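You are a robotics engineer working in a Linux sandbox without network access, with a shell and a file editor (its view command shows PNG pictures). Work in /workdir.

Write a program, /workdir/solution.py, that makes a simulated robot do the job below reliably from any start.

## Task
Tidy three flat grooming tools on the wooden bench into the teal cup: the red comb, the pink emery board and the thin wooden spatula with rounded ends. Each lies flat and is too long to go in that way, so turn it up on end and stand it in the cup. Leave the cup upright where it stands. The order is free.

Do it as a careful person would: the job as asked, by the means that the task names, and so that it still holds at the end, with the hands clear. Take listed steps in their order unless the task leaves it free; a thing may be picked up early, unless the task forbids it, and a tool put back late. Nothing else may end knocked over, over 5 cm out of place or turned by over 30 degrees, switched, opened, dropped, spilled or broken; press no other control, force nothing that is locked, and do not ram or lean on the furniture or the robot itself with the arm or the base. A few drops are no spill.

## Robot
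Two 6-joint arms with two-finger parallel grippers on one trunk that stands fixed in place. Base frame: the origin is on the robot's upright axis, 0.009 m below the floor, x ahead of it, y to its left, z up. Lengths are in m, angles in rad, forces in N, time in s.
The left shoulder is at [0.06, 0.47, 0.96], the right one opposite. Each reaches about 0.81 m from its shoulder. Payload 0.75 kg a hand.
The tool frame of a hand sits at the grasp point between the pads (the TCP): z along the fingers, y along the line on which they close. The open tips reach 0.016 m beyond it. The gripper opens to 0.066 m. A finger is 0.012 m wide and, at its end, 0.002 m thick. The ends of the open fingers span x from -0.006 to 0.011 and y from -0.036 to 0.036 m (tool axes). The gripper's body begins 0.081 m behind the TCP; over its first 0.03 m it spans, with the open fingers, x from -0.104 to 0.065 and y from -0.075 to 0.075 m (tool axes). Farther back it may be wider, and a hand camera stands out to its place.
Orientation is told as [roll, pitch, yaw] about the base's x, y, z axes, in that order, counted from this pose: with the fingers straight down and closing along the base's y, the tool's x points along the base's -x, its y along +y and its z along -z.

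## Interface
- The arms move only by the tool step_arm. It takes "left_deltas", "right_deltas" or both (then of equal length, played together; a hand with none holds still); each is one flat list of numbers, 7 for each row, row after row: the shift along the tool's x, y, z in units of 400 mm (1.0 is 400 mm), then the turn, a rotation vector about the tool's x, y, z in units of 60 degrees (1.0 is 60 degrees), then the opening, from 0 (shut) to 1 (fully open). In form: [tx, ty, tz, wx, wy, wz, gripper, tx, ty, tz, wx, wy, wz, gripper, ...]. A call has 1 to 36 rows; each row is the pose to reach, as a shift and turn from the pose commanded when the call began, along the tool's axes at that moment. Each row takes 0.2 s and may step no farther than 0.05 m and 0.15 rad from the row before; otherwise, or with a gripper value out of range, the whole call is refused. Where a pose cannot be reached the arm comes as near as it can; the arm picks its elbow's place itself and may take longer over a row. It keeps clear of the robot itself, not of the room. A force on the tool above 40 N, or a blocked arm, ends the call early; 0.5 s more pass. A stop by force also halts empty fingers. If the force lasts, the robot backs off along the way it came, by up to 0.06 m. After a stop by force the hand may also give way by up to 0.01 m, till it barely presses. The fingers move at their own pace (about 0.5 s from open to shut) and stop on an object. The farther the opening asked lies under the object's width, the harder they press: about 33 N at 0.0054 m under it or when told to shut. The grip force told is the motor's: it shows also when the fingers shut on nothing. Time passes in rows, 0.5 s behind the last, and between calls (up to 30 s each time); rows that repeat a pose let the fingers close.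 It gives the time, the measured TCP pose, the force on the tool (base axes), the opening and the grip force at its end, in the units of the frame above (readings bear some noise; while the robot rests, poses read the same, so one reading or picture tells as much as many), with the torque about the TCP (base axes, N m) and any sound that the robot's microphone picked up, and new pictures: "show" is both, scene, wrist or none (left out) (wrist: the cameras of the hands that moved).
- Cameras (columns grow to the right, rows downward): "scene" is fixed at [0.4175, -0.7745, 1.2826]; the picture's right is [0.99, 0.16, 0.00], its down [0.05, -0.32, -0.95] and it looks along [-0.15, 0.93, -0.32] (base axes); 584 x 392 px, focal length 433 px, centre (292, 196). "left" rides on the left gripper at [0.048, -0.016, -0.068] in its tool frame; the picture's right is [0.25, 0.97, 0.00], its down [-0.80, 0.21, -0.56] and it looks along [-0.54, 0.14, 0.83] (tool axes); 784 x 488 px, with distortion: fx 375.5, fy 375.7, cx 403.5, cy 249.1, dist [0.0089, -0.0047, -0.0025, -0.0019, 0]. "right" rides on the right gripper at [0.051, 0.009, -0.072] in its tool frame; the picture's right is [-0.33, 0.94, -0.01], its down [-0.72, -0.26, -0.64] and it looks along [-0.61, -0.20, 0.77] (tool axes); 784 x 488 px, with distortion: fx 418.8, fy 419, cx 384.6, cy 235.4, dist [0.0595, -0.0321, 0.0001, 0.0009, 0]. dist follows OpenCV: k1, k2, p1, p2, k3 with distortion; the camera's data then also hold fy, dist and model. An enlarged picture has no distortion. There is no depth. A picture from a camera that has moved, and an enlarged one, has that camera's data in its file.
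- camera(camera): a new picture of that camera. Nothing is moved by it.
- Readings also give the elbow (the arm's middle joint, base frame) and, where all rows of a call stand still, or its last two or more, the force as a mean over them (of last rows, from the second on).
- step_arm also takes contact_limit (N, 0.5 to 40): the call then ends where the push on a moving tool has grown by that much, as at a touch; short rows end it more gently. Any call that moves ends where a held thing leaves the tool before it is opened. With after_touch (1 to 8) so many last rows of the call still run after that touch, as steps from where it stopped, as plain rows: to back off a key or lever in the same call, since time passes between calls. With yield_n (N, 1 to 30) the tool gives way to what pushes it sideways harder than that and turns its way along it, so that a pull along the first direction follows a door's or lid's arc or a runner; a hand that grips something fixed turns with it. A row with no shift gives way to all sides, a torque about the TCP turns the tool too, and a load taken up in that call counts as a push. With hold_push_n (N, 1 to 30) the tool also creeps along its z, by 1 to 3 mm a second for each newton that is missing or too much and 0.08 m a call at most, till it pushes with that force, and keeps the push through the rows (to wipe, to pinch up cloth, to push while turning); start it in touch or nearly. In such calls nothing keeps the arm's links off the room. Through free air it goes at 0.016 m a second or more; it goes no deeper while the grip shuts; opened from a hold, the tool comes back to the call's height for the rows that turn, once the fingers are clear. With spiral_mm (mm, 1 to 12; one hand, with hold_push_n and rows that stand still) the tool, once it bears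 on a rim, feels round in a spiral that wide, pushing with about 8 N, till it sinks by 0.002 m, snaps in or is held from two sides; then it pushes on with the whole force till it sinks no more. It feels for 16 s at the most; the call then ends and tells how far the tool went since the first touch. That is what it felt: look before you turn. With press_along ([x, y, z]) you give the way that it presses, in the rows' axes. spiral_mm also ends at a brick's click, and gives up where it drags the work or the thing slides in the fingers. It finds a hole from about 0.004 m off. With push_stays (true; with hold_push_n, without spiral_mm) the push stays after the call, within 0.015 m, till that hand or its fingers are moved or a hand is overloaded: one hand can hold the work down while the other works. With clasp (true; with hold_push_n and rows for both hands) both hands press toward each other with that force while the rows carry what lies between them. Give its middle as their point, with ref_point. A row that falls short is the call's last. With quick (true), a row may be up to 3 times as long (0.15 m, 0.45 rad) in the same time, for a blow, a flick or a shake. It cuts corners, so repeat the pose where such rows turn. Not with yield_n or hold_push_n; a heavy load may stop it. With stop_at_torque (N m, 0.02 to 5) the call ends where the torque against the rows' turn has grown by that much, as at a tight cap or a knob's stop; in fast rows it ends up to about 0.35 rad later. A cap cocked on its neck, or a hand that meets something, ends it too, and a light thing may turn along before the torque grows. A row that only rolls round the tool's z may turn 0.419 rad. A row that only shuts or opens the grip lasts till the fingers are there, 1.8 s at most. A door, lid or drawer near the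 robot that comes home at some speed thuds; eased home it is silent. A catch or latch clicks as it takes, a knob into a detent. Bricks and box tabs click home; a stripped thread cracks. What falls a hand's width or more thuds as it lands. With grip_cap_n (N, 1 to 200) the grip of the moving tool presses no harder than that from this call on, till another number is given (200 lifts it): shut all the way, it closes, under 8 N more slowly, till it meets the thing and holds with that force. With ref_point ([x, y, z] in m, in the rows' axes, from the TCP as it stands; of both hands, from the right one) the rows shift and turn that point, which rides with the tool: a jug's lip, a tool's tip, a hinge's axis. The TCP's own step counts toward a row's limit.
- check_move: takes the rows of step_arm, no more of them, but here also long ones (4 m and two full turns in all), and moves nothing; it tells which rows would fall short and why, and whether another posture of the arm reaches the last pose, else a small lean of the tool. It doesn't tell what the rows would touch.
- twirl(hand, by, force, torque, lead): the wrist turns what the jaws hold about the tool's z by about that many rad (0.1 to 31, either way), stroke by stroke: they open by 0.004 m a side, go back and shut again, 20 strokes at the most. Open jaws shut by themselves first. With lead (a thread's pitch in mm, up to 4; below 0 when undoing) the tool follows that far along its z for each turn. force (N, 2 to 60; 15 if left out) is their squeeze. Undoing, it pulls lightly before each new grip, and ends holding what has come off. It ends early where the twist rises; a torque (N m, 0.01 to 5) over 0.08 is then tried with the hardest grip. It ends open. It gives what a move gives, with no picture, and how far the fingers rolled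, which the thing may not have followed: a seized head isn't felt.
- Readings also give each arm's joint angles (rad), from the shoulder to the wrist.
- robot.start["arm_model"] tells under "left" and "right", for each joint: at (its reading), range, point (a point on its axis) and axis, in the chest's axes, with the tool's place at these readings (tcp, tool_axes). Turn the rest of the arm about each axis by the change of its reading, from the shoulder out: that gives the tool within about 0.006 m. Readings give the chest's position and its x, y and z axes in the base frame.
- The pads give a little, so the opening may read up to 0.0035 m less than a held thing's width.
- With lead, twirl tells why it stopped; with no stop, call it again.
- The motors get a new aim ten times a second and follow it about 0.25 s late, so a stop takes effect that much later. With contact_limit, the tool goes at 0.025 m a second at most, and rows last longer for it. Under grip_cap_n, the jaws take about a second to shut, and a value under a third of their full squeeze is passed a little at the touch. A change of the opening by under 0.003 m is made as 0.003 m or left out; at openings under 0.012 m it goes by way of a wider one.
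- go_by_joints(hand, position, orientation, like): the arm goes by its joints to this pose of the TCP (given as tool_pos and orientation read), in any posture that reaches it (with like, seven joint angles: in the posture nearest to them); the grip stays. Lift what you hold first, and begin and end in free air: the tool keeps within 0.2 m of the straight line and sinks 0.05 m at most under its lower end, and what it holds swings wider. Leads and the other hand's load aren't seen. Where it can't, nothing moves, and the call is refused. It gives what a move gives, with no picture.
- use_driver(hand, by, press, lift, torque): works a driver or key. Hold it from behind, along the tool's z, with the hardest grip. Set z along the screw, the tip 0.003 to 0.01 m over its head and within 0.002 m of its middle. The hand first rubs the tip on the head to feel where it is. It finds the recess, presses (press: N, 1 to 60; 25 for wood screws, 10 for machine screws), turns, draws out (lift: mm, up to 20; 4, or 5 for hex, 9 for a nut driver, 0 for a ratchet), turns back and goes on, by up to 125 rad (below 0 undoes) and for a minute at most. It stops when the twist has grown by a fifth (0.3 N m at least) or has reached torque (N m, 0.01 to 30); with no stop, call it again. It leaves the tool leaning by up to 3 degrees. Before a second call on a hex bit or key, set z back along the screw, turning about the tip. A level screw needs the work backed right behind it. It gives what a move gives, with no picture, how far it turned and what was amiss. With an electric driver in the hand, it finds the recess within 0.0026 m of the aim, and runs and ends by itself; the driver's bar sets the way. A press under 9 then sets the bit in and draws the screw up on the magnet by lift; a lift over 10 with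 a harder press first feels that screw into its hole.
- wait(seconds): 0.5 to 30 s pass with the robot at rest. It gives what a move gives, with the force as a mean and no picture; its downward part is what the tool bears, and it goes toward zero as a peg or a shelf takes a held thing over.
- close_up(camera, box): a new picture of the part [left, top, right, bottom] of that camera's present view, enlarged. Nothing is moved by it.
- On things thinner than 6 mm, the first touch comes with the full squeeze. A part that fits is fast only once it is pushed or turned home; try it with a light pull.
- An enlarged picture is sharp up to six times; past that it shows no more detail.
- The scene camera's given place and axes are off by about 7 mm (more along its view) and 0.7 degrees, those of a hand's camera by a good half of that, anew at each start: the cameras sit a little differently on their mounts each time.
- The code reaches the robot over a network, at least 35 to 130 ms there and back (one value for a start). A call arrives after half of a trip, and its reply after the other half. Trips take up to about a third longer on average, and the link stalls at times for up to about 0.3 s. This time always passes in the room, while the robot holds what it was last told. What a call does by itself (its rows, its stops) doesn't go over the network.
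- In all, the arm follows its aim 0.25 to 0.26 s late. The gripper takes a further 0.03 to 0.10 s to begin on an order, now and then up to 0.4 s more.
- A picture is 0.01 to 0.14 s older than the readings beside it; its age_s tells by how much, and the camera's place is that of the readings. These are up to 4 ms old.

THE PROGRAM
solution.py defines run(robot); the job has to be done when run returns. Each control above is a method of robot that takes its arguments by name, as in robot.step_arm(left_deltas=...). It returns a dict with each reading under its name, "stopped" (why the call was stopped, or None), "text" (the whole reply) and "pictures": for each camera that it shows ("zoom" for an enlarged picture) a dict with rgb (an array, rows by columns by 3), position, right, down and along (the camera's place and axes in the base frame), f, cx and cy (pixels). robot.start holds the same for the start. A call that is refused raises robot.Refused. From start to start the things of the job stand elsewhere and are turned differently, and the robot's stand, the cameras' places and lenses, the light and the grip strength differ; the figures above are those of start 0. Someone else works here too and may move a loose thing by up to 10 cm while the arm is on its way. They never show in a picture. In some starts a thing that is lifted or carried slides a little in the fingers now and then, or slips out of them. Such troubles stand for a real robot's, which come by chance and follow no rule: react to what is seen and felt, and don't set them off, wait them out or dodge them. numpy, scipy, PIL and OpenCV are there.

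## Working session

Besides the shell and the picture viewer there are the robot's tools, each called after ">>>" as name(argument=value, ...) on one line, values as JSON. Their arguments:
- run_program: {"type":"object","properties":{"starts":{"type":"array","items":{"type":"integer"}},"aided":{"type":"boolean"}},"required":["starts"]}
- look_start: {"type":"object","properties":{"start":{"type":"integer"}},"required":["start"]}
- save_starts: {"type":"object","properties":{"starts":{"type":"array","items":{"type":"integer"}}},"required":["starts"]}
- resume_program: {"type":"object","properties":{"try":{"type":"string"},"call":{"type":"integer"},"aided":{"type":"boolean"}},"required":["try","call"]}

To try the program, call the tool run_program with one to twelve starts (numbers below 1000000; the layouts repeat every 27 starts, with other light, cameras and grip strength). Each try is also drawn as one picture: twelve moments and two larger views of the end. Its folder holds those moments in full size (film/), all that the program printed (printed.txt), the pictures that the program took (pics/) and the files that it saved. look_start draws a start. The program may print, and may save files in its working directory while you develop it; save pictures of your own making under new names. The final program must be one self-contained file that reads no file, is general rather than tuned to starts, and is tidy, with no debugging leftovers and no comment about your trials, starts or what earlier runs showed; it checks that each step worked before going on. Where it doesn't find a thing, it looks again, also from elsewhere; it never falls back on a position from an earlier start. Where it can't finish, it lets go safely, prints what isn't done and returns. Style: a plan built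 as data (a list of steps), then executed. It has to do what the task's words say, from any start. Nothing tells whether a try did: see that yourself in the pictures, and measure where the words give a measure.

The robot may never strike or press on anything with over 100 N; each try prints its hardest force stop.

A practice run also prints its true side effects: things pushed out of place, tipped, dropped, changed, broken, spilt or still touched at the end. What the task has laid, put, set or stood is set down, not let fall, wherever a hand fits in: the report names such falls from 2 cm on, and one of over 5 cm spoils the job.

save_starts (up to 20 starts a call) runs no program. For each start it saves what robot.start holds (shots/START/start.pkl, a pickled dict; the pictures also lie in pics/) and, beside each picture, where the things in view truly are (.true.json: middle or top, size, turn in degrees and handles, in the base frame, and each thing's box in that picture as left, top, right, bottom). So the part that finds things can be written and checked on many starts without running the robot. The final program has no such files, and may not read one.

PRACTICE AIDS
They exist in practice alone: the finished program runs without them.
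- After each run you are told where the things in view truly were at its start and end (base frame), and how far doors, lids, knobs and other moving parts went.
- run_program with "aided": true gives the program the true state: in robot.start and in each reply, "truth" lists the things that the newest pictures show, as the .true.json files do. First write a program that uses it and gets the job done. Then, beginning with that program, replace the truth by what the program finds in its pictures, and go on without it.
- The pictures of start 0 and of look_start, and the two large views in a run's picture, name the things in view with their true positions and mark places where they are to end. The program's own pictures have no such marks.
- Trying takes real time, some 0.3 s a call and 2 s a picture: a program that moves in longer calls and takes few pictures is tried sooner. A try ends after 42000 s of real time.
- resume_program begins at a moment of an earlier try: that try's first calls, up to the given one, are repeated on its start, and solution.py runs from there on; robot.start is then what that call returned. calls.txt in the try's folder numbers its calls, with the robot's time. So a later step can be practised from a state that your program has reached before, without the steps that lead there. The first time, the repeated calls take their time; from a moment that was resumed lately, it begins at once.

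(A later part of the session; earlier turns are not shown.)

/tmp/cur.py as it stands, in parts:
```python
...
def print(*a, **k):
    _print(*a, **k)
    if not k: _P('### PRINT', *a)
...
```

```bash
cd /workdir && cat src/c_vision.py src/d_belief.py
```

```text
# ---------------------------------------------------------------- pictures

def ring(shape, height, inset=0.0):
    """Points round a shape's plan at one height, in its own frame."""
    points = []
    for quarter, (x, y) in enumerate([(1, 1), (-1, 1), (-1, -1), (1, -1)]):
        centre = [x * (shape.length / 2 - shape.corner), y * (shape.width / 2 - shape.corner), height]
        points += [centre + (shape.corner - inset) * heading((quarter + part) * np.pi / 2)
                   for part in (np.arange(12) + 0.5) / 12]
    return np.array(points)


def solid(shape):
    return np.vstack([ring(shape, 0.0, CUP.corner - CUP_FOOT if shape is CUP else 0.0), ring(shape, shape.height)])


def outward(pixels):
    """Outward normals of closed convex outlines."""
    tangents = np.roll(pixels, -1, axis=-2) - np.roll(pixels, 1, axis=-2)
    normals = unit(tangents[..., ::-1] * [1, -1])
    return normals * np.sign((normals * (pixels - pixels.mean(axis=-2, keepdims=True))).sum(-1, keepdims=True))


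def varied(points, changes):
    """Points under each of several changes: a shift, a turn vector and a relative growth."""
    changes = np.atleast_2d(changes)
    axes = Rotation.from_rotvec(changes[:, 3:6]).as_matrix() * (1 + changes[:, 6, None, None])
    return points @ axes.transpose(0, 2, 1) + changes[:, None, :3]


def grown(mask, size):
    return cv2.dilate(np.uint8(mask), np.ones((size, size), np.uint8)) > 0


@dataclass
class Fit:
    """Outlines fitted to a picture: the change of pose found, and where the picture bears it out."""
    change: np.ndarray
    covariance: np.ndarray
    surprise: float
    points: np.ndarray
    visible: np.ndarray
    agreeing: np.ndarray

    @property
    def count(self):
        return self.visible.sum()

    @property
    def support(self):
        return self.agreeing.sum() / max(self.count, 1)

    def end_supports(self, shape):
        """The support at each end of a tool that is in view."""
        ends = [self.visible & (way * self.points[:, 0] > shape.length / 2 - 0.004) for way in (-1, 1)]
        return [self.agreeing[end].mean() for end in ends if end.sum() > 4]


class View:
    """An undistorted hand camera picture. Poses given to its methods are in the camera's frame."""

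    def __init__(self, picture, side, gap, hand, bench):
        self.side, self.gap, self.tints = side, gap, {}
        self.focal = np.array([picture["f"], picture.get("fy", picture["f"])])
        self.centre = np.array([picture["cx"], picture["cy"]]) - 0.5
        matrix = np.vstack([np.column_stack([np.diag(self.focal), self.centre]), UP])
        rgb = np.asarray(picture["rgb"], np.float32)
        planes = cv2.undistort(np.dstack([rgb, np.ones_like(rgb[..., 0])]), matrix,
                               np.array(picture.get("dist", np.zeros(5)), float))
        self.outside = cv2.erode(planes[..., 3], np.ones((5, 5), np.uint8), borderValue=0) < 0.99
        self.hidden = self.outside.copy()
        for finger in (-1, 1):
            self.hidden |= grown(self.region(hand.apply(finger_points(gap, finger))), 7)

        logs = np.log(cv2.GaussianBlur(planes[..., :3], (0, 0), 1.0) + 8)
        wood = self.region(bench.apply(box_points((0.30, 0.56), (-0.45, 0.45), (0, 0)))) & ~self.hidden
        colours = logs[wood if wood.sum() > 2000 else ~self.hidden][::5]
        colours = colours[colours[:, 1] > np.percentile(colours[:, 1], 80) - 0.4]
        self.colour = logs - np.median(colours, axis=0)

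    def project(self, points):
        return np.clip(points[..., :2] / np.maximum(points[..., 2:], 1e-4) * self.focal + self.centre, -2e4, 2e4)

    def region(self, points):
        """The pixels that a convex body covers."""
        mask, points = np.zeros(self.outside.shape, np.uint8), points[points[:, 2] > 0.008]
        if len(points):
            cv2.fillConvexPoly(mask, cv2.convexHull(np.int32(self.project(points).round())), 1)
        return mask > 0

    def tint(self, shape):
        """How much each pixel looks like the shape rather than the bench; NaN where the fingers are."""
        if shape not in self.tints:
            tint = np.clip(self.colour @ np.float32(shape.tint), -1.5, 3.0)
            if shape is COMB:
                tooth_gap = cv2.getStructuringElement(cv2.MORPH_ELLIPSE, (7, 7))
                tint = cv2.morphologyEx(np.minimum(tint, 1.0), cv2.MORPH_CLOSE, tooth_gap)
            elif shape is not CUP:
                tint[grown(self.colour[..., 0] - self.colour[..., 1:].max(axis=2) > 0.33, 5)] = np.nan
            self.tints[shape] = np.where(self.hidden, np.nan, tint)
        return self.tints[shape]

    @staticmethod
    def sample(image, pixels):
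        return cv2.remap(image, np.float32(pixels), None, cv2.INTER_LINEAR, borderValue=np.nan)

    def read(self, image, points):
        """An image's values where points appear; 0 outside it."""
        pixels = np.int32(self.project(points).round())
        inside = np.clip(pixels, 0, np.subtract(image.shape[::-1], 1))
        return np.where((pixels == inside).all(axis=1), image[inside[:, 1], inside[:, 0]], 0)

    def silhouette(self, corners, pose, count):
        """Points of a convex body's own frame, evenly round its outline as seen from here."""
        rays = unit(pose.apply(corners))
        facing = unit(rays.mean(axis=0))
        flat = rays / np.maximum(rays @ facing, 1e-3)[:, None] @ np.linalg.svd([facing])[2][1:].T
        hull = cv2.convexHull(np.float32(1000 * flat), returnPoints=False)[:, 0]
        loop = corners[np.append(hull, hull[0])]
        loop = np.linspace(loop[:-1], loop[1:], 8, axis=1).reshape(-1, 3)
        run = np.append(0, np.cumsum(np.linalg.norm(np.diff(unit(pose.apply(loop)), axis=0), axis=1)))
        stations = np.linspace(0, run[-1], count, endpoint=False)
        return np.column_stack([np.interp(stations, run, column) for column in loop.T])

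    def score(self, shape, pose, changes, margin, tint):
        """For each change of pose, the mean contrast between the shape's inside and its surroundings."""
        edge = self.silhouette(solid(shape), pose, 36)
        reach = (shape.length - shape.width) / 2
        core = np.clip(edge, [-reach, 0, shape.height / 2], [reach, 0, shape.height / 2])
        inner = edge + (core - edge) * (0.3 if shape is CUP else 0.7)
        scores = []
        for part in np.array_split(changes, len(changes) // 5000 + 1):
            pixels = self.project(pose.apply(varied(edge, part)))
            contrast = (self.sample(tint, self.project(pose.apply(varied(inner, part))))
                        - np.maximum(self.sample(tint, pixels + margin * outward(pixels)), -0.5))
            scores.append(np.nan_to_num(np.clip(contrast, -0.3, 0.8) - 0.25).mean(axis=1))
        return np.concatenate(scores)

    def bare(self):
        """The pixels that show the bench itself."""
        cast = cv2.blur(self.colour[..., ::2] - self.colour[..., 1:2], (3, 3))
        return (abs(cast).max(axis=2) < 0.075) & (abs(self.colour[..., 1] + 0.2) < 0.5) & ~self.hidden

    def likeliest(self, shape, frame, changes):
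        """The few distinct poses, among changes of a frame, that look most like the shape."""
        scores, poses = self.score(shape, frame, changes, 6, self.tint(shape)), []
        while len(poses) < 2 and scores.max() > 0.03:
            best = changes[scores.argmax()]
            poses.append(Pose.from_vector(best))
            scores[np.linalg.norm(changes[:, :3] - best[:3], axis=1) < 0.03] = 0
        return poses

    def edges(self, image, pixels, normals, reach):
        """Offset and height of the strongest outward drop along each normal; NaN where it is covered."""
        steps = np.arange(-reach - 3, reach + 4)
        profiles = self.sample(image, pixels[:, None] + steps[:, None] * normals[:, None])
        profiles = (np.roll(profiles, 1, axis=0) + profiles + np.roll(profiles, -1, axis=0)) / 3
        drops = (profiles[:, :-4] + profiles[:, 1:-3] - profiles[:, 3:-1] - profiles[:, 4:]) / 2
        covered = np.isnan(drops[:, reach + 1])
        drops = np.nan_to_num(drops)
        best = (drops[:, 1:-1] * (1 - 0.4 * (steps[3:-3] / reach) ** 2)).argmax(axis=1) + 1
        before, peak, after = (drops[np.arange(len(best)), best + shift] for shift in (-1, 0, 1))
        nudge = np.clip((after - before) / np.maximum(2 * (2 * peak - before - after), 1e-6), -1, 1)
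        return best - reach - 1 + nudge, np.where(covered, np.nan, peak)

    def rough_fit(self, shape, pose, prior, tint):
        """The best of random changes, drawn ever closer round the best so far."""
        random, root = np.random.default_rng(0), np.linalg.cholesky(prior)
        edge = ring(shape, shape.height)[::6]
        trial = self.project(pose.apply(varied(edge, random.normal(size=(50, 7)) @ root.T)))
        scatter = np.mean(np.linalg.norm(trial - self.project(pose.apply(edge)), axis=-1))
        best = np.zeros((1, 7))
        for width in (1.3, 0.5, 0.25, 0.12):
            draws = np.vstack([best, random.choice(best, 900) + width * random.normal(size=(900, 7))])
            scores = self.score(shape, pose, draws @ root.T, np.clip(0.6 * width * scatter, 4, 16), tint)
            best = draws[np.argsort(0.002 * (draws ** 2).sum(axis=1) - scores)[:15]]
        return root @ best[0]

    def fine_fit(self, outlines, pose, prior, change, reaches):
        """Pull outlines onto the picture's edges.

        outlines(pose) lists closed loops as (points, image, which points count). An eighth
        unknown lets blur swell all of them alike.
        """
        change = np.append(change, 0.0)
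        stiffness = np.eye(8) / 0.7 ** 2
        stiffness[:7, :7] = np.linalg.inv(prior)
        for reach in reaches:
            parts = []
            for points, image, counted in outlines(pose @ Pose.from_vector(change)):
                pixels = self.project(pose.apply(varied(points, change[:7] + 1e-5 * np.eye(8, 7, -1))))
                normals = outward(pixels[0])
                slopes = np.vstack([((pixels[1:] - pixels[0]) * normals).sum(axis=2) / 1e-5, np.ones(len(points))])
                found = self.edges(image, pixels[0] + change[7] * normals, normals, reach)
                parts.append([column[counted] for column in (points, slopes.T, *found)])
            points, slopes, offsets, heights = (np.concatenate(column) for column in zip(*parts))
            step = np.zeros(8)
            for _ in range(4):
                weights = (heights > 0.2) / (1 + ((offsets - slopes @ step) / (0.35 * reach)) ** 2) / 3.0 ** 2
                covariance = np.linalg.inv(stiffness + slopes.T @ (weights[:, None] * slopes))
                step = covariance @ (slopes.T @ (weights * offsets) - stiffness @ change)
            change = change + step
        tolerance = np.clip(0.0007 * self.focal[0] / pose.apply(points)[:, 2], 2.0, 3.5)
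        return Fit(change[:7], covariance[:7, :7], float(np.sqrt(change @ stiffness @ change)), points,
                   np.isfinite(heights), (heights > 0.2) & (abs(offsets - slopes @ step) < tolerance))

    def fit(self, shape, pose, prior, shown):
        """Fit a thing near a pose. shown(points) tells which points of its own frame count."""
        tint = self.tint(shape)
        shade = np.where(self.hidden, np.nan, -2 * self.colour[..., 1])

        def outlines(now):
            edge, mouth = self.silhouette(solid(shape), now, 160), ring(CUP, CUP.height, CUP_WALL)
            return [(edge, tint, shown(edge))] + [(mouth, shade, shown(mouth))] * (shape is CUP)

        close = np.linalg.norm(pose.apply(solid(shape)), axis=1).min() < 0.13
        reaches = (26, 18, 12, 8, 6, 5) if close else (10, 7, 5, 4, 4)
        fits = [self.fine_fit(outlines, pose, prior, first, reaches)
                for first in (self.rough_fit(shape, pose, prior, tint), np.zeros(7))]
        return max(fits, key=lambda fit: fit.support - 0.02 * fit.surprise)

    def fit_fingers(self, hand, prior):
        """Fit the outlines of the camera's own two fingers."""
        shade = np.where(self.outside, np.nan, np.clip(-2 * self.colour.max(axis=2), 0.3, 3.0))

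        def outlines(now):
            loops = [self.silhouette(finger_points(self.gap, finger, (0, 0.045)), now, 130) for finger in (-1, 1)]
            return [(loop, shade, loop[:, 2] > -0.02) for loop in loops]

        return self.fine_fit(outlines, hand, prior, np.zeros(7), (60, 45, 30, 15, 8, 5, 4))


# ---------------------------------------------------------------- what is known

class Belief:
    """A Gaussian over named blocks of numbers."""

    def __init__(self):
        self.blocks, self.mean, self.covariance = {}, np.zeros(0), np.zeros((0, 0))

    def __getitem__(self, name):
        return self.mean[self.blocks[name]]

    def copy(self):
        twin = Belief()
        twin.blocks, twin.mean, twin.covariance = dict(self.blocks), self.mean.copy(), self.covariance.copy()
        return twin

    def reset(self, name, spread, keep=0.0):
        """Forget a block, or all but the share keep of it, in favour of zero with this spread."""
        if name not in self.blocks:
            self.blocks[name] = len(self.mean) + np.arange(len(spread))
            self.mean, self.covariance = np.pad(self.mean, (0, len(spread))), np.pad(self.covariance, (0, len(spread)))
        block = self.blocks[name]
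        self.mean[block] *= keep
        self.covariance[block] *= keep
        self.covariance[:, block] *= keep
        self.loosen(name, np.sqrt(1 - keep ** 2) * np.asarray(spread))

    def loosen(self, name, spread):
        block = self.blocks[name]
        self.covariance[block, block] += np.square(spread)

    def slopes(self, function):
        """How function(), which reads this belief, changes with each of its numbers."""
        value, columns = function(), []
        for index in range(len(self.mean)):
            self.mean[index] += 1e-5
            columns.append((function() - value) / 1e-5)
            self.mean[index] -= 1e-5
        return np.column_stack(columns)

    def absorb(self, slopes, change, covariance):
        """Take in that the quantities with these slopes proved to be off by change, with this covariance."""
        prior = slopes @ self.covariance @ slopes.T
        gain = np.linalg.solve(prior, slopes @ self.covariance).T
        self.mean += gain @ change
        self.covariance -= gain @ (prior - covariance) @ gain.T
        self.covariance = (self.covariance + self.covariance.T) / 2


def spread(millimetres, degrees):
    """Standard deviations of a pose's shift and turn."""
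    return np.concatenate([np.broadcast_to(millimetres, 3) / 1000, np.broadcast_to(degrees, 3) * DEGREE])
```

```bash
cd /workdir && cat src/e_world.py; cat build.sh; cat dev/dbg.py
```

```text
ON_BENCH, IN_CUP = "on the bench", "in the cup"
ARM_ERRORS = {"base": spread(7, 0.5), "joints": np.array([0.7, 0.8, 1e-6, 1.0, 2.5, 2.5, 3.5]) * DEGREE,
              "play": spread(2.5, 0.6), "mount": spread([2.5, 2.5, 5.5], 0.3)}
LYING_DOUBT = spread([10, 10, 0.3], [0.2, 0.2, 5])
STANDING_DOUBT = spread([3, 5, 5], [15, 5, 5])


@dataclass
class Whereabouts:
    """Where a thing is (a side stands for that hand), and the pose there of a point so far along the thing."""
    place: str
    pose: Pose
    pivot: float = 0.0


def convincing(fit, shape, place):
    """Whether a fit is good enough to tell a thing from all else."""
    if shape is CUP:
        return fit.count * fit.support > 65 and fit.support > 0.65
    ends = sum(support > 0.65 for support in fit.end_supports(shape))
    if place == ON_BENCH:
        return fit.count > 100 and fit.support > 0.86 and ends == 2
    return fit.count > 45 and fit.support > 0.8 and ends > 0


class World:
    """The arms, and the best guess at where they and the things truly are."""

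    def __init__(self, robot):
        self.robot, self.arms = robot, {side: Arm(robot, side) for side in SIDES}
        self.belief, self.things, self.lifted, self.last_loss = Belief(), {}, set(), None
        self.mounts, self.postures, self.bare_views, self.front = {}, {}, [], WORK_AREA[0][0]
        self.belief.reset("bench", [BENCH_SPREAD])
        for shape in (CUP, *TOOLS):
            self.belief.reset((shape, "growth"), [0.02])
        for side in SIDES:
            self.calibrate(side, robot.start["pictures"][side])

    def bench(self):
        return Pose((BENCH_HEIGHT + self.belief["bench"][0]) * UP)

    def base_error(self, side):
        shoulder = Pose(self.arms[side].kinematics.shoulder)
        return shoulder @ Pose.from_vector(self.belief[side, "base"]) @ shoulder.inverse()

    def hand(self, side):
        arm = self.arms[side]
        return (self.base_error(side) @ arm.kinematics.forward(arm.joints + self.belief[side, "joints"])
                @ Pose.from_vector(self.belief[side, "play"]))

    def posture(self, side, hand):
        """The joint readings at which the hand truly has this pose, or None."""
        joints = self.arms[side].kinematics.inverse(
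            self.base_error(side).inverse() @ hand @ Pose.from_vector(self.belief[side, "play"]).inverse())
        return None if joints is None else joints - self.belief[side, "joints"]

    def reading(self, side, hand):
        """The pose reading at which the hand truly has this pose."""
        joints = self.posture(side, hand)
        if joints is None:
            raise Setback(f"a pose is out of the {side} arm's reach")
        return self.arms[side].kinematics.forward(joints)

    def mount(self, side):
        return self.mounts[side] @ Pose.from_vector(self.belief[side, "mount"])

    def camera(self, side):
        return self.hand(side) @ self.mount(side)

    def place(self, shape):
        return self.things[shape].place if shape in self.things else None

    def scale(self, shape):
        return 1 + self.belief[shape, "growth"][0]

    def pose(self, shape):
        thing = self.things[shape]
        frame = self.hand(thing.place) if thing.place in SIDES else self.bench()
        return frame @ thing.pose @ Pose.from_vector(self.belief[shape]) @ Pose([-thing.pivot, 0, 0])

    def assume(self, shape, whereabouts, doubt):
        self.things[shape] = whereabouts
        self.belief.reset(shape, doubt)
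        if whereabouts.place in SIDES:
            self.lifted.add(shape)

    def lose(self, shape):
        if shape in self.things:
            self.last_loss = self.pose(shape)
            del self.things[shape]

    def view(self, side, picture):
        return View(picture, side, self.arms[side].gap, self.mount(side).inverse(),
                    self.camera(side).inverse() @ self.bench())

    def linearised(self, pose, scale):
        """The slopes and the prior covariance of the change that a fit of pose() and scale() looks for."""
        back = pose().inverse()

        def change():
            step = back @ pose()
            return np.array([*step.place, *(step.axes - step.axes.T)[[2, 0, 1], [1, 2, 0]] / 2, scale()])

        slopes = self.belief.slopes(change)
        return slopes, slopes @ self.belief.covariance @ slopes.T

    def calibrate(self, side, picture):
        """Find how a camera sits on its hand from the fingers in its picture."""
        axes = turn(turn_vector(np.transpose([picture[axis] for axis in ("right", "down", "along")])))
        self.mounts[side] = self.arms[side].pose.inverse() @ Pose(picture["position"], axes)
        self.postures[side] = self.arms[side].joints
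        for name, doubt in {**ARM_ERRORS, "growth": [1e-4]}.items():
            self.belief.reset((side, name), doubt)
        slopes, prior = self.linearised(lambda: self.mount(side).inverse(), lambda: self.scale(side))
        fit = self.view(side, picture).fit_fingers(self.mount(side).inverse(), prior)
        if fit.support > 0.6:
            self.belief.absorb(slopes, fit.change, fit.covariance)

    def drift(self):
        """An arm's play is the less what it was, the farther the arm has moved."""
        for side, arm in self.arms.items():
            keep = np.exp(-np.linalg.norm(arm.joints - self.postures[side]) / 1.5 - 0.01)
            self.belief.reset((side, "play"), ARM_ERRORS["play"], keep)
            self.postures[side] = arm.joints

    def note_touch(self, side):
        """Take in that this hand's fingertips rest on the bench."""
        def height():
            return (self.hand(side).apply(FINGER_CORNER) - self.bench().place)[2:]

        self.drift()
        slopes = self.belief.slopes(height)
        prior = slopes @ self.belief.covariance @ slopes.T
        trust = prior / (prior + 0.001 ** 2)
        self.belief.absorb(slopes, -trust @ height(), prior * (1 - trust))

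    def look(self, side, picture=None):
        """Learn from a hand camera's picture; gives the things seen in it."""
        self.drift()
        view = self.view(side, picture or self.robot.camera(camera=side)["pictures"][side])
        found = {shape: self.track(view, shape) if shape in self.things else False for shape in (CUP, *TOOLS)}
        seen = [shape for shape in found if found[shape]]
        for shape in found:
            if found[shape] is False and self.place(shape) not in SIDES and self.search(view, shape, seen):
                seen.append(shape)
        if self.hand(side).place[2] > self.bench().place[2] + 0.12:
            self.bare_views = [*self.bare_views[-15:], (view, view.bare(), self.camera(side).inverse())]
            grid = self.bench().apply(box_points(*WORK_AREA, spacing=0.01) @ np.eye(2, 3))
            self.front = np.percentile(np.append(grid[self.bare(grid), 0], self.front), 3)
        return seen

    def behind_cup(self, eye, points):
        """Which points the cup's wall hides from an eye above them."""
        cup = self.pose(CUP).place
        shares = np.clip((cup[2] + CUP.height + 0.003 - points[:, 2]) / np.maximum(eye[2] - points[:, 2], 1e-3), 0, 1)
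        radii = np.linalg.norm((np.linspace(points, points + shares[:, None] * (eye - points), 15) - cup)[..., :2], axis=2)
        return (shares > 0) & (radii.min(axis=0) < CUP.corner + 0.002) & (radii.max(axis=0) > CUP.corner - CUP_WALL)

    def depths(self, view, shape, taken):
        """For each pixel, how far away the other tools and the other hand are; 0 where a taken tool is."""
        other, back = opposite(view.side), self.camera(view.side).inverse()
        bodies = [(self.pose(tool).apply(blade(tool)), tool in taken)
                  for tool in TOOLS if tool in self.things and tool is not shape]
        bodies += [(self.hand(other).apply(part), False) for part in hand_parts(self.arms[other].gap)]
        depths = np.full(view.hidden.shape, np.inf)
        for body, in_front in bodies:
            points = back.apply(body)
            if view.read(~view.outside, points).any():
                rows, columns = np.nonzero(grown(view.region(points), 9))
                closest = cKDTree(view.project(points)).query(np.column_stack([columns, rows]))[1]
                depths[rows, columns] = 0 if in_front else np.minimum(depths[rows, columns], points[closest, 2])
        return depths

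    def match(self, view, shape, taken=()):
        """Fit a thing near where it is believed to be; gives the fit and its slopes, or None if it is out of view."""
        camera, pose = self.camera(view.side), self.pose(shape)
        expected = camera.inverse() @ pose @ Pose(axes=np.eye(3) * self.scale(shape))
        if not view.read(~view.outside, expected.apply(solid(shape))).any():
            return None, None
        depths = self.depths(view, shape, taken)

        def shown(points):
            clear = view.read(depths, expected.apply(points)) > expected.apply(points)[:, 2] + 0.004
            if shape is CUP:
                return clear & (points[:, 2] > 0.04)
            return clear & ~self.behind_cup(camera.place, pose.apply(points)) if CUP in self.things else clear

        slopes, prior = self.linearised(lambda: self.camera(view.side).inverse() @ self.pose(shape),
                                        lambda: self.scale(shape))
        return view.fit(shape, expected, prior, shown), slopes

    def track(self, view, shape):
        """Follow a known thing: True if it shows, False if it should but does not, None if it cannot show.

        One that is plainly not in its place on the bench is lost.
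        """
        lying = self.place(shape) == ON_BENCH
        self.belief.loosen(shape, spread([0.7, 0.7, 0], [0, 0, 0.3]) if lying else spread(0.3, 0.5))
        fit, slopes = self.match(view, shape)
        if fit is None or fit.count < 25:
            return None
        ends = fit.end_supports(shape) if lying and shape is not CUP else []
        if fit.support > 0.6 and fit.surprise < min(2.3 + fit.count / 40, 5) and max(ends, default=1) > 0.4:
            self.belief.absorb(slopes, fit.change, fit.covariance)
            return True
        if lying and fit.count > 110 and fit.support < 0.3:
            self.lose(shape)
        return False

    def lying_guesses(self, view, shape):
        back = self.camera(view.side).inverse() @ self.bench()
        spots = box_points(*WORK_AREA, spacing=0.005) @ np.eye(2, 3)
        spots = spots[unit(back.inverse().place - spots)[:, 2] > 0.55]
        spots = spots[view.read(view.tint(shape), back.apply(spots + 0.6 * shape.height * UP)) > 0.45]
        if not len(spots):
            return []
        middle = Pose(np.median(spots, axis=0))
        yaws = [0.0] if shape is CUP else np.arange(0, 180, 5) * DEGREE
        changes = np.array([(*spot, 0, 0, yaw, 0) for spot in spots[::len(spots) // 1500 + 1] - middle.place for yaw in yaws])
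        return [middle @ pose for pose in view.likeliest(shape, back @ middle, changes)]

    def standing_guesses(self, view, shape):
        if shape not in self.lifted or CUP not in self.things or view.side in map(self.place, TOOLS):
            return []
        cup, changes = self.bench().inverse() @ self.pose(CUP), []
        for sector, out, aside in itertools.product(np.arange(0, 360, 8) * DEGREE, (-0.024, -0.008, 0.008), (-0.012, 0, 0.012)):
            tip = np.array([out, aside, CUP_FLOOR])
            down = unit(tip - [rim_radius(shape), 0, CUP.height])
            face = unit(np.cross(down, [0, 1, 0]))
            pose = Pose(axes=turn(sector * UP)) @ Pose(tip, np.column_stack([down, np.cross(face, down), face]))
            changes.append([*pose.apply(-tip_of(shape)), *turn_vector(pose.axes), 0])
        frame = self.camera(view.side).inverse() @ self.pose(CUP)
        return [cup @ pose for pose in view.likeliest(shape, frame, np.array(changes))]

    def search(self, view, shape, taken):
        """Look for a thing anywhere on the bench or in the cup, except where the taken things show."""
        guesses = [(Whereabouts(ON_BENCH, pose), LYING_DOUBT) for pose in self.lying_guesses(view, shape)]
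        guesses += [(Whereabouts(IN_CUP, pose), STANDING_DOUBT) for pose in self.standing_guesses(view, shape)]
        for whereabouts, doubt in guesses:
            before = self.belief.copy(), dict(self.things)
            self.assume(shape, whereabouts, doubt)
            fit, slopes = self.match(view, shape, taken)
            if fit and fit.surprise < 4.5 and convincing(fit, shape, whereabouts.place):
                self.belief.absorb(slopes, fit.change, fit.covariance)
                return True
            self.belief, self.things = before
        return False

    def bare(self, points):
        """Which points some picture has shown bare bench behind."""
        return np.any([view.read(bare, back.apply(points)) for view, bare, back in self.bare_views], axis=0)

    def clutter(self, points, margin):
        """The share of these points under which, within a margin, some thing may stand."""
        heights = points[:, 2] - margin - self.bench().place[2]
        probes = self.bench().apply(np.column_stack([points[:, :2], np.clip(heights, 0, 0.06)]))
        return np.mean(~self.bare(probes) & (points[:, 0] > self.front + 0.04) & (heights < 0.09))
#!/bin/sh
cd /workdir; cat src/[a-g]_*.py > dev/lib.py
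cat dev/lib.py dev/dbg.py > solution.py
(cd dev; python3 -c "
from replay import *
replay('${SMOKE:-10.5}',9999,'/workdir/solution.py')") || exit 1
cat $EXTRA /dev/null >> solution.py
if [ "$1" = final ]; then cp dev/lib.py solution.py; fi
python3 -c "import solution" && wc -l solution.py


# ================= development wrapper
import pickle, traceback, time as _time
np.set_printoptions(precision=1, suppress=True, linewidth=200)
TRUE = {'comb': 'wide comb', 'emery board': 'emery board', 'spatula': 'wooden spatula', 'cup': 'rinse cup'}
class Rec:
    def __init__(self, robot):
        self._r = robot; self.start = robot.start; self.Refused = robot.Refused
        self.log = [('start', {}, dict(robot.start))]; self.t = 0
        self.truth = {t['name']: t for t in robot.start.get('truth', [])}; self.fresh = set(self.truth)
    def __getattr__(self, name):
        f = getattr(self._r, name)
        def g(**kw):
            r = f(**kw); self.log.append((name, kw, dict(r))); self.t = r.get('time_s', self.t)
            if r['pictures']:
                new = {t['name']: t for t in r.get('truth', [])}; self.truth.update(new); self.fresh = set(new)
            odd = [l for l in r['text'].split('\n') if not l.startswith(('time_s', 'left', 'right', 'chest')) and not r['pictures']]
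            if odd or r['stopped']: _P('!!', name, r['stopped'], odd)
            return r
        return g
_S = {}
def _P(*a): print(len(_S['r'].log) - 1, *a, file=_S['out'], flush=True)
def _wrap(cls, name, after=None, before=None):
    f = getattr(cls, name)
    def g(self, *a, **k):
        if before: before(self, *a)
        r = f(self, *a, **k)
        if after: after(self, r, *a)
        return r
    setattr(cls, name, g)
def _match(w, r, view, shape, taken=()):
    f = r[0]
    if f is None or f.count == 0: return
    p = w.camera(view.side).inverse() @ w.pose(shape) @ Pose(axes=np.eye(3) * w.scale(shape))
    _S['fits'].setdefault((len(_S['r'].log) - 1, view.side), []).append((view.project(p.apply(varied(f.points, f.change)[0])), f.visible, f.agreeing, _S['mode'], shape.name, f.support))
    if (_S['mode'] == 't' and f.count >= 25 and (shape is _S.get('tool') or f.support < 0.8 or f.surprise > 3)) or (_S['mode'] == 's' and f.support > 0.7 and f.count > 44 and f.surprise < 5 and (shape is CUP or sum(e > .4 for e in f.end_supports(shape)) > (w.place(shape) == ON_BENCH))):
        _S['notes'].append('%s%s%s n%d s%.2f u%.1f%s' % ('?' * (_S['mode'] == 's'), shape.name[:2], {ON_BENCH: '', IN_CUP: '*'}.get(w.place(shape), '^'), f.count, f.support, f.surprise, '' if shape is CUP or min(f.end_supports(shape), default=1) > .8 else np.round(f.end_supports(shape), 1)))
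def _look(w, seen, side, pic=None):
    T = _S['r'].truth; e = ''
    if CUP in w.things and 'rinse cup' in T:
        for s in TOOLS:
            if s in w.things and TRUE[s.name] in _S['r'].fresh and w.place(s) != ON_BENCH and s is _S.get('tool'):
                t = T[TRUE[s.name]]
                d = w.pose(s).apply([0, 0, s.height / 2]) - w.pose(CUP).apply([0, 0, .05]) - (np.array(t['centre']) - T['rinse cup']['centre'])
                e += ' E%s%s t%.0f/%.0f' % (s.name[:2], d * 1000, np.degrees(np.arcsin(abs(w.pose(s).axes[2, 0]))), t.get('tilt', -1))
    _P('  look', side[0], [s.name[:2] for s in seen], ' | '.join(_S['notes']), e); _S['notes'] = []
_wrap(World, 'match', _match); _wrap(World, 'look', _look)
_wrap(World, 'track', before=lambda *a: _S.update(mode='t')); _wrap(World, 'search', before=lambda *a: _S.update(mode='s'))
_print = print
def print(*a, **k):
    _print(*a, **k)
    if not k: _P('### PRINT', *a)
_wrap(World, 'lose', lambda w, r, s: _P('  lose', s.name))
def _feel(a, r, limit):
    L = [x[2] for x in _S['r'].log[_S['i0']:] if a.side + '_force' in x[2]]
    _P('  feel', r, np.diff([_S['z0']] + [x[a.side + '_tool_pos'][2] for x in L]) * 1000, 'Fz', np.array([x[a.side + '_force'][2] for x in L]))
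_wrap(Arm, 'feel_down', _feel, lambda a, l: _S.update(i0=len(_S['r'].log), z0=a.pose.place[2]))
_wrap(World, 'note_touch', before=lambda w, s: _P('  touch at', (w.hand(s).apply(FINGER_CORNER) - w.bench().place)[2] * 1000, 'bench', w.bench().place[2]))
def _grip(a, opening):
    j = _S['job']; t = _S['tool']
    if opening == 0: _P('  at', (j.grasp.facing(j.world.pose(t)).inverse() @ j.world.hand(a.side)).apply(FINGER_CORNER) * 1000, 'rot', turn_vector((j.grasp.facing(j.world.pose(t)) @ j.grasp.hand_on(t)).axes.T @ j.world.hand(a.side).axes) / DEGREE, 'q', a.joints)
_wrap(Arm, 'grip', lambda a, r, o: _P('  gap', a.gap), _grip)
def _step(name):
    def before(j, tool=None): _S.update(job=j, tool=tool); _P(name.upper(), tool and tool.name, 't', _S['r'].t)
    def after(j, r, tool=None):
        if name == 'choose': _P('  grasp', r, j.spot.place * 100 if r else '', j.grasp.side, 'lean', round(j.grasp.lean / DEGREE), 'inset', j.grasp.inset, 'cost %.2f' % grasp_cost(j.world, tool, j.grasp, j.world.pose(tool)), 'at', j.world.pose(tool).place * 100, 'front %.2f' % j.world.front)
        if name == 'carry': _P('  stand az %.0f way %d stretch %.0f aside %.3f' % (j.stand.azimuth / DEGREE, j.stand.way, j.stand.stretch / DEGREE, j.stand.aside), 'q', j.arm.joints, 'watch yaw %.0f' % (bearing(j.world.hand(opposite(j.arm.side)).axes[:, 2]) / DEGREE))
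    _wrap(Job, name, after, before)
for _n in FETCH + STAND + ('clear_hands', 'lay_down', 'back_out'): _step(_n)
_wrap(Job, 'inspect', lambda j, r, t, s: _P('   in hand', j.world.belief[t] / spread(1, 1), 'tip', j.tip(t) * 1000 if CUP in j.world.things else '', 'F', j.arm.force))
_route = route
def route(w, side, hand, load):
    t0 = _time.process_time(); path = _route(w, side, hand, load); a = w.arms[side]
    P = w.base_error(side).apply(a.kinematics.carried(np.array([a.joints] + path) + w.belief[side, 'joints'], np.vstack(hand_parts(a.gap) + [load])))
    C = np.vstack([blades(w, IN_CUP), w.pose(CUP).apply(solid(CUP))]) if w.place(CUP) else np.zeros((1, 3))
    c = cKDTree(C).query(P)[0].min(axis=1) * 1000; o = nearest(P.reshape(-1, 3), arm_points(w, opposite(side), w.hand(opposite(side)))) * 1000
    z = (P[..., 2].min() - w.bench().place[2]) * 1000; b = abs(np.array(path) - np.linspace(a.joints, path[-1], len(path) + 1)[1:]).max()
    if c.min() < 40 or o < 50 or z < 165 or b > 0.25: _P('  route', side[0], len(path), 'cup %.0f/%.0f/%.0f arm %.0f z %.0f x %.2f bend %.2f cpu %.1f' % (c[0], c.min(), c[-1], o, z, P[..., 0].max(), b, _time.process_time() - t0))
    return path
_run = run
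def run(robot):
    robot = Rec(robot); _S.update(r=robot, out=open('dbg.txt', 'w'), fits={}, notes=[])
    t0 = _time.process_time()
    try: _run(robot)
    except BaseException: _P(traceback.format_exc()); raise
    finally:
        _P('END t', robot.t, 'cpu', _time.process_time() - t0, 'pics', sum(len(x[2]['pictures']) for x in robot.log))
        if type(robot._r).__name__ != 'Replay':
            for _, _, r in robot.log:
                r['pictures'] = {k: {**p, 'rgb': None} for k, p in r['pictures'].items()}
            pickle.dump(robot.log, open('log.pkl', 'wb'))
        pickle.dump(_S['fits'], open('fits.pkl', 'wb'))
```

```bash
cd /workdir && cat runs/017_start57/printed.txt | head -30; ls runs/017_start57; grep -n -i "setback\|stopp" runs/017_start57/dbg.txt
```

```text
Setback in pinch (emery board): the fingers came down beside the place
Setback in lift (emery board): the right arm stopped: stopped in row 3 (right hand): the force on the tool passed its limit at 40 N (the readings are from after the stop); the commanded pose is now the measured one
All three tools stand in the cup.
calls.txt
dbg.txt
film
film.png
fits.pkl
log.pkl
pics
printed.txt
solution.py
55:72 ### PRINT Setback in pinch (emery board): the fingers came down beside the place
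73:92 !! step_arm stopped in row 3 (right hand): the force on the tool passed its limit at 40 N (the readings are from after the stop); the commanded pose is now the measured one ['stops so far: 1, the hardest at 40 N', 'stopped in row 3 (right hand): the force on the tool passed its limit at 40 N (the readings are from after the stop); the commanded pose is now the measured one']
74:92 ### PRINT Setback in lift (emery board): the right arm stopped: stopped in row 3 (right hand): the force on the tool passed its limit at 40 N (the readings are from after the stop); the commanded pose is now the measured one
```

```bash
cd /workdir && sed -n 42,100p runs/017_start57/dbg.txt | cut -c1-230; python3 - <<'E'
import pickle, numpy as np
np.set_printoptions(precision=3,suppress=True,linewidth=200)
L=pickle.load(open('runs/017_start57/log.pkl','rb'))
for i in range(62,96):
    n,kw,r=L[i]
    if 'right_force' in r: print(i,n,len(kw.get('right_deltas',[]))//7,r['time_s'],np.array(r['right_tool_pos']),r['right_force'],r['right_finger_gap'],np.array(r['right_joint angles']))
    else: print(i,n)
E
```

```text
57   look r ['cu', 'co', 'em'] co* n101 s1.00 u0.8  Eco[-0.3 -2.3  1.7] t79/100
57   route l 30 cup 29/29/207 arm 254 z 116 x 0.49 bend 0.12 cpu 0.1
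60   look l ['cu', 'co', 'em', 'sp'] co* n82 s1.00 u1.0  Eco[-0.9 -1.2  1.1] t79/100
60 LOCATE emery board t 94.1
60 CHOOSE emery board t 94.1
60   grasp ()  right lean 12 inset 0.023 cost 0.88 at [39.6 -8.3 86.8] front 0.23
60 APPROACH emery board t 94.1
63   look r ['cu', 'co', 'em', 'sp'] cu n117 s0.62 u1.3 | em n49 s1.00 u0.2 
65   look r ['cu', 'em', 'sp'] em n127 s1.00 u0.4 
67   look r ['em', 'sp'] em n150 s1.00 u0.8 
68 PINCH emery board t 110.4
71   feel True [-2.1 -0.1 -0.2] Fz [1.5 0.5 2.2]
72   look r ['em', 'sp'] em n160 s1.00 u0.6 
72 ### PRINT Setback in pinch (emery board): the fingers came down beside the place
72 BACK_OUT emery board t 113.4
76 LOCATE emery board t 120.8
76 CHOOSE emery board t 120.8
76   grasp ()  right lean 12 inset 0.023 cost 1.02 at [39.7 -8.3 86.7] front 0.23
76 APPROACH emery board t 120.8
77   look r ['cu', 'co', 'em', 'sp'] cu n118 s0.67 u0.9 | em n65 s1.00 u0.1 
80   look r ['cu', 'em', 'sp'] em n128 s1.00 u0.5 
82   look r ['em', 'sp'] em n151 s1.00 u0.6 
83 PINCH emery board t 129.7
87   feel True [-2.5 -1.9 -1.9 -0.1] Fz [ 6.6  7.  11.4 14.3]
88   look r ['em', 'sp'] em n160 s1.00 u1.0 
88   touch at 1.1085268772115242 bench 0.8669882630958139
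88   at [-51.9  -1.    0. ] rot [-0.3 -0.   0.1] q [ 0.7  0.9  0.   0.7  0.2  1.6 -2.1]
89   gap 0.0169
89 LIFT emery board t 136.0
91   look r ['em', 'sp'] em^ n91 s1.00 u0.7  Eem[-1.   1.7  1.1] t0/0
91    in hand [ 0.1 -0.1 -0.7  1.1 -0.4  0.7] tip [ -2.  -63.6  35.6] F [-26.9 -23.7  -6.8]
92 !! step_arm stopped in row 3 (right hand): the force on the tool passed its limit at 40 N (the readings are from after the stop); the commanded pose is now the measured one ['stops so far: 1, the hardest at 40 N', 'stopped in r
92 ### PRINT Setback in lift (emery board): the right arm stopped: stopped in row 3 (right hand): the force on the tool passed its limit at 40 N (the readings are from after the stop); the commanded pose is now the measured one
92 BACK_OUT emery board t 139.1
93 !! step_arm None ['stops so far: 1, the hardest at 40 N']
93 LOCATE emery board t 142.0
93 CARRY emery board t 142.0
94 !! go_by_joints None ['stops so far: 1, the hardest at 40 N']
95 !! step_arm None ['stops so far: 1, the hardest at 40 N']
96 !! step_arm None ['stops so far: 1, the hardest at 40 N']
97 !! step_arm None ['stops so far: 1, the hardest at 40 N']
98 !! step_arm None ['stops so far: 1, the hardest at 40 N']
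99   look l ['cu', 'co', 'em', 'sp'] em^ n114 s1.00 u1.1  Eem[0.9 0.3 1.7] t81/99
99   stand az 110 way -1 stretch 0 aside -0.006 q [0.6 0.3 0.  1.4 1.6 1.3 1.5] watch yaw -106
99 LOWER emery board t 160.0
100   look r ['cu', 'co', 'em'] em^ n86 s0.91 u1.3[0.8]  Eem[ 1.3  2.5 -1.2] t81/99
101   look l ['cu', 'co', 'em', 'sp'] em^ n115 s1.00 u1.7  Eem[1.4 1.  1.1] t81/99
101    in hand [ 1.7 -0.1 -0.3  0.6  2.3 -0. ] tip [  7.3  -7.1 186.4] F [19.3 11.   2.2]
102 !! step_arm None ['stops so far: 1, the hardest at 40 N']
103 !! step_arm None ['stops so far: 1, the hardest at 40 N']
104   look r ['cu', 'co', 'em'] co* n42 s0.79 u0.9[0.4] | em^ n84 s0.93 u0.4  Eem[0.9 2.3 0.9] t83/97
105   look l ['cu', 'co', 'em', 'sp'] em^ n114 s1.00 u1.1  Eem[0.7 1.7 1.3] t83/97
105    in hand [ 1.5 -0.1  0.1  0.6  2.4  0. ] tip [ 10.1  -9.  187.1] F [-2.7 -3.5 -6.5]
106 !! step_arm None ['stops so far: 1, the hardest at 40 N']
107   look l ['cu', 'co', 'em', 'sp'] em^ n119 s1.00 u0.8  Eem[0.3 1.1 2.3] t83/97
107    in hand [ 0.3 -0.1  0.1  0.2  2.2 -0. ] tip [  9.5  -9.8 118.1] F [2.  0.9 5.6]
108 !! step_arm None ['stops so far: 1, the hardest at 40 N']
109 !! step_arm None ['stops so far: 1, the hardest at 40 N']
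110   look l ['cu', 'co', 'em', 'sp'] em^ n90 s0.98 u0.7  Eem[0.7 1.1 3.1] t82/97
62 step_arm 15 103.4 [ 0.446 -0.085  1.102] [-8.6, -7.8, -3.0] 0.066 [ 0.689  0.414  0.     0.925  0.265  1.405 -2.187]
63 camera
64 step_arm 7 105.9 [ 0.447 -0.085  0.963] [-23.6, -19.0, -7.7] 0.042 [ 0.698  0.724  0.     0.806  0.236  1.604 -2.143]
65 camera
66 step_arm 5 107.9 [ 0.45  -0.083  0.916] [-26.3, -23.1, -6.3] 0.042 [ 0.705  0.899  0.     0.641  0.218  1.723 -2.117]
67 camera
68 step_arm 7 110.4 [ 0.448 -0.082  0.899] [30.1, 24.8, 1.2] 0.042 [ 0.707  0.887  0.     0.719  0.218  1.653 -2.129]
69 step_arm 2 111.4 [ 0.447 -0.083  0.897] [30.0, 24.4, 1.5] 0.042 [ 0.707  0.887  0.     0.728  0.218  1.648 -2.131]
70 step_arm 2 112.4 [ 0.448 -0.082  0.897] [25.2, 20.3, 0.5] 0.042 [ 0.707  0.887  0.     0.728  0.218  1.644 -2.133]
71 step_arm 2 113.4 [ 0.448 -0.082  0.897] [25.4, 22.3, 2.2] 0.042 [ 0.707  0.887  0.     0.728  0.218  1.641 -2.135]
72 camera
73 step_arm 3 115.0 [ 0.449 -0.083  0.917] [-27.5, -22.1, -5.1] 0.042 [ 0.703  0.895  0.     0.644  0.222  1.721 -2.117]
74 step_arm 5 116.6 [ 0.446 -0.085  0.963] [21.1, 18.1, 3.0] 0.042 [ 0.7    0.719  0.     0.813  0.234  1.599 -2.147]
75 step_arm 13 119.8 [ 0.448 -0.086  1.101] [13.3, 10.7, 3.1] 0.042 [ 0.684  0.421  0.     0.916  0.269  1.41  -2.19 ]
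76 step_arm 2 120.8 [ 0.448 -0.086  1.103] [7.3, 5.8, -0.8] 0.042 [ 0.684  0.417  0.     0.918  0.271  1.408 -2.192]
77 camera
78 step_arm 7 124.0 [ 0.448 -0.084  0.965] [-18.1, -15.2, -5.2] 0.042 [ 0.702  0.731  0.     0.787  0.227  1.614 -2.14 ]
79 step_arm 2 125.2 [ 0.449 -0.084  0.963] [-24.5, -20.0, -8.1] 0.042 [ 0.7    0.744  0.     0.771  0.229  1.625 -2.138]
80 camera
81 step_arm 5 127.2 [ 0.449 -0.084  0.916] [-23.0, -19.7, -4.0] 0.042 [ 0.705  0.888  0.     0.658  0.215  1.714 -2.115]
82 camera
83 step_arm 7 129.7 [ 0.449 -0.082  0.897] [5.9, 3.3, 6.8] 0.042 [ 0.705  0.902  0.     0.698  0.218  1.665 -2.122]
84 step_arm 2 130.7 [ 0.449 -0.082  0.895] [5.3, 4.1, 6.6] 0.042 [ 0.705  0.904  0.     0.702  0.218  1.66  -2.124]
85 step_arm 2 131.7 [ 0.449 -0.082  0.893] [5.7, 3.4, 7.0] 0.042 [ 0.705  0.906  0.     0.707  0.218  1.655 -2.124]
86 step_arm 2 132.7 [ 0.449 -0.082  0.891] [14.9, 11.5, 11.4] 0.0417 [ 0.705  0.906  0.     0.714  0.218  1.648 -2.128]
87 step_arm 2 133.7 [ 0.449 -0.082  0.891] [16.7, 12.9, 14.3] 0.0415 [ 0.705  0.906  0.     0.714  0.218  1.648 -2.129]
88 camera
89 step_arm 5 136.0 [ 0.449 -0.081  0.891] [-6.8, -5.8, 4.4] 0.0169 [ 0.705  0.906  0.     0.714  0.222  1.646 -2.129]
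90 step_arm 5 137.6 [ 0.449 -0.08   0.922] [-26.9, -23.7, -6.8] 0.0169 [ 0.705  0.909  0.     0.6    0.23   1.752 -2.103]
91 camera
92 step_arm 11 139.1 [ 0.449 -0.08   0.942] [-26.2, -21.3, -8.6] 0.0169 [ 0.705  0.841  0.     0.661  0.234  1.707 -2.114]
93 step_arm 11 142.0 [ 0.448 -0.081  1.113] [22.6, 18.5, 12.2] 0.0169 [ 0.689  0.386  0.     0.951  0.279  1.346 -2.199]
94 go_by_joints 0 144.0 [ 0.448 -0.081  1.113] [-6.9, -5.9, -8.3] 0.0168 [ 0.689  0.386  0.     0.953  0.278  1.347 -2.199]
95 step_arm 15 148.1 [ 0.401 -0.053  1.11 ] [20.8, 15.2, 7.6] 0.0168 [ 0.648  0.368  0.     1.094  0.714  1.339 -0.923]
```

```bash
cd /workdir && grep -n "" runs/017_start58/dbg.txt | sed -n 14,62p | cut -c1-230; grep -h "touch at" runs/01[3-7]_*/dbg.txt | awk '{printf "%.1f ", $4}'
```

```text
14:24   feel True [ 0.  -3.2 -1.8  0.  -0.1] Fz [-1.8  0.7  1.7 -0.8 -2.3]
15:25   look l ['co'] co n160 s0.94 u0.8[0.5 0.9] 
16:25   touch at 3.4164305266782824 bench 0.8610366228216989
17:25   at [-56.3  -0.2   1.6] rot [-0.3  0.1 -0.2] q [ 0.5  0.9  0.   0.7  0.1  1.8 -2.7]
18:26   gap 0.0317
19:26 LIFT comb t 38.1
20:28   look l ['co', 'em'] co^ n126 s0.91 u1.5  Eco[-5.5 -6.  -0.6] t1/1
21:28    in hand [-0.2 -0.5 -2.3  1.7 -0.6  0.2] tip [-207.6  215.4   28.1] F [-19.3   9.9  -6.4]
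22:29 CARRY comb t 43.0
23:32   look r ['cu', 'co', 'em'] co^ n113 s1.00 u0.9  Eco[-3.7 -0.7  2.5] t81/99
24:39   look r ['cu', 'co', 'em'] co^ n119 s1.00 u1.2  Eco[-1.4 -0.1 -0.1] t68/112
25:46   look r ['cu', 'co', 'em'] co^ n115 s1.00 u0.8  Eco[-3.2 -0.9  2.3] t82/98
26:52   look r ['cu', 'co', 'em'] co^ n119 s1.00 u0.8  Eco[ 1.8  1.  -1.4] t68/112
27:52 ### PRINT Setback in carry (comb): things do not keep still
28:52 BACK_OUT comb t 124.0
29:53 LOCATE comb t 125.3
30:53 CARRY comb t 125.3
31:54   route l 6 cup 83/82/86 arm 387 z 138 x 0.66 bend 0.00 cpu 0.0
32:57   look r ['cu', 'co', 'em'] co^ n126 s1.00 u1.0  Eco[ 0.6 -0.6 -0.8] t52/127
33:57   stand az -90 way -1 stretch 30 aside 0.006 q [0.4 0.8 0.  0.9 1.9 1.3 1.4] watch yaw 43
34:57 LOWER comb t 134.7
35:58   look l ['cu', 'co', 'sp'] cu n52 s0.79 u0.6 | co^ n126 s0.97 u0.7  Eco[-0.  -1.2 -1. ] t52/127
36:59   look r ['cu', 'co', 'em'] co^ n125 s1.00 u0.5  Eco[ 0.1 -1.4 -1. ] t52/127
37:59    in hand [-0.9 -0.4 -1.7  0.8  0.3  0.4] tip [  5.6   6.8 187.6] F [ 6.5 -3.5  5.2]
38:63   look l ['cu', 'co', 'sp'] co^ n126 s0.97 u0.3  Eco[-0.4 -1.3 -1. ] t53/126
39:64   look r ['cu', 'co', 'em'] co^ n126 s1.00 u0.5  Eco[-0.2 -1.2 -0.9] t53/126
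40:64    in hand [-1.  -0.4 -1.7  1.1  0.2  0.5] tip [  4.3  10.1 183.8] F [-26.4  12.   -3. ]
41:66   look r ['cu', 'co', 'em'] co^ n148 s1.00 u1.6  Eco[-1.1 -1.   1. ] t66/113
42:66    in hand [-1.9 -0.3 -1.9  0.1  0.2  0.8] tip [  5.3   7.8 118.4] F [-27.5  12.8  -2.4]
43:71   look r ['cu', 'co', 'em'] co^ n147 s0.99 u0.7  Eco[-0.4 -0.7  1.9] t72/107
44:71    in hand [-2.8 -0.4 -1.8 -0.3  0.1  0.8] tip [ 5.4 10.7 86.5] F [-27.2  14.1  -1.4]
45:85   feel True [ 0.  -1.8 -2.5 -1.  -1.  -2.2 -1.  -1.  -1.5 -1.4 -3.2  0.  -0.1] Fz [0.9 2.1 2.1 2.7 5.2 4.7 4.7 4.9 4.6 5.3 4.4 5.2 5.7]
46:86   look r ['cu', 'co', 'em'] co^ n88 s0.97 u0.6  Eco[-0.3  0.2  1.6] t83/97
47:86    in hand [-2.6 -0.3 -1.5 -0.5 -0.3  0.9] tip [6.1 8.9 8.1] F [-6.2  3.1  5.7]
48:86 RELEASE comb t 163.2
49:87   gap 0.0448
50:89 CONFIRM comb t 168.2
51:90   look r ['cu', 'co', 'em'] co* n104 s0.96 u0.5  Eco[-1.9 -1.   1.4] t84/96
52:90   route l 20 cup 38/38/220 arm 120 z 93 x 0.67 bend 0.06 cpu 0.1
53:93   look l ['cu', 'co', 'em', 'sp'] co* n93 s0.95 u1.5  Eco[-0.7 -0.1  0.8] t84/96
54:93 LOCATE emery board t 174.5
55:93 CHOOSE emery board t 174.5
56:93   grasp ()  left lean 35 inset 0.023 cost 0.94 at [46.7 -1.  86.3] front 0.30
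57:93 APPROACH emery board t 174.5
58:97   look l ['cu', 'co', 'sp']  
59:101   look l ['em', 'sp'] em n106 s1.00 u1.1 | sp n147 s0.93 u5.0[0.7] 
60:103   look l ['em', 'sp'] em n160 s1.00 u0.9 | sp n160 s0.97 u3.7[0.8 0.8] 
61:104 PINCH emery board t 192.5
62:111   feel True [-1.5 -1.9 -3.7 -1.2 -1.6 -0.1  0. ] Fz [6.4 5.5 4.4 5.7 7.8 9.1 9.8]
1.7 0.5 0.1 0.7 0.1 0.4 0.1 0.0 1.5 0.7 0.4 5.0 1.2 3.3 1.3 0.9 0.2 1.3 1.6 1.2 0.7 1.5 2.2 1.9 0.7 1.0 3.0 1.7 0.7 2.1 0.6 3.5 2.4 1.1 1.8 0.9 3.6 2.2 2.8 -0.1 0.6 0.8 0.5 0.4 1.1 -0.5 3.4 1.0 1.0 0.0 0.9 1.5 0.1 0.2 1.5 1.5 0.8 
```

```bash
cd /workdir && cat dev/t5.py dev/replay.py dev/ed.py
```

```text
from replay import *
import sys
np.set_printoptions(precision=2,suppress=True,linewidth=200)
for c in sys.argv[2:]:
    m,j=replay(sys.argv[1],int(c))
    w=j.world; tool=m._S['tool']; side=j.arm.side
    ins=m.Insertions(w,tool,side,j.hand_on_tool(tool))
    B=m.blades(w,m.IN_CUP); jo=ins.jostle(B); T=m.cKDTree(B)
    print(c,'n',len(ins.stands),'present',j.stand)
    for i in np.argsort(ins.costs+jo)[:8]:
        s=ins.stands[i]
        print('  az %4.0f way %2d st %2.0f as %.3f cost %.2f jostle %.2f swept %.1f fing %.1f'%(np.degrees(s.azimuth),s.way,np.degrees(s.stretch),s.aside,ins.costs[i],jo[i],1000*T.query(ins.swept[i])[0].min(),1000*T.query(ins.fingers[i])[0].min()))
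    print('  all', sorted({(round(np.degrees(s.azimuth)),s.way,round(c,1)) for s,c in zip(ins.stands,ins.costs) if s.aside==0}))
    for t in m.TOOLS:
        if w.place(t)==m.IN_CUP: print('  ',t.name,(w.pose(t).apply([[t.length/2,0,0],[-t.length/2,0,0]])-w.pose(m.CUP).place).ravel()*1000)
import sys,pickle,glob,cv2,numpy as np,importlib.util,os,tempfile
class Done(Exception): pass
class Replay:
    class Refused(Exception): pass
    def __init__(s,run,upto,m=None):
        s.m=m
        s.log=pickle.load(open(run+'/log.pkl','rb')); s.i=0; s.upto=upto
        files=iter(sorted(glob.glob(run+'/pics/*.png')))
        for l in s.log:
            for k in sorted(l[2]['pictures']): l[2]['pictures'][k]['rgb']=cv2.imread(next(files))[...,::-1]
        s.start=s.log[0][2]
    def __getattr__(s,name):
        def f(**kw):
            s.i+=1
            if s.i>s.upto or s.i>=len(s.log): raise Done
            if s.log[s.i][0]!=name: print('diverged at',s.i,name,s.log[s.i][0]); raise Done
            return s.log[s.i][2]
        return f
def replay(spec,upto,code=None):
    a=spec.split('.'); run=glob.glob('/workdir/runs/%03d_start%s'%(int(a[0]),a[1]))[0]
    sp=importlib.util.spec_from_file_location('sol',code or run+'/solution.py'); m=importlib.util.module_from_spec(sp); sys.modules['sol']=m; sp.loader.exec_module(m)
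    os.makedirs('/tmp/rp',exist_ok=True); os.chdir('/tmp/rp')
    try: m.run(Replay(run,upto,m if code else None))
    except Done: pass
    os.chdir('/workdir')
    return m,m._S['job']
def sub(path, old, new, count=1):
    path='/workdir/'+path; s=open(path).read(); assert old in s, (path, old); open(path,'w').write(s.replace(old,new,count))
def cut(path, start, end, new):
    path='/workdir/'+path; s=open(path).read(); i=s.index(start); j=s.index(end,i) if end else len(s); open(path,'w').write(s[:i]+new+s[j:])
```

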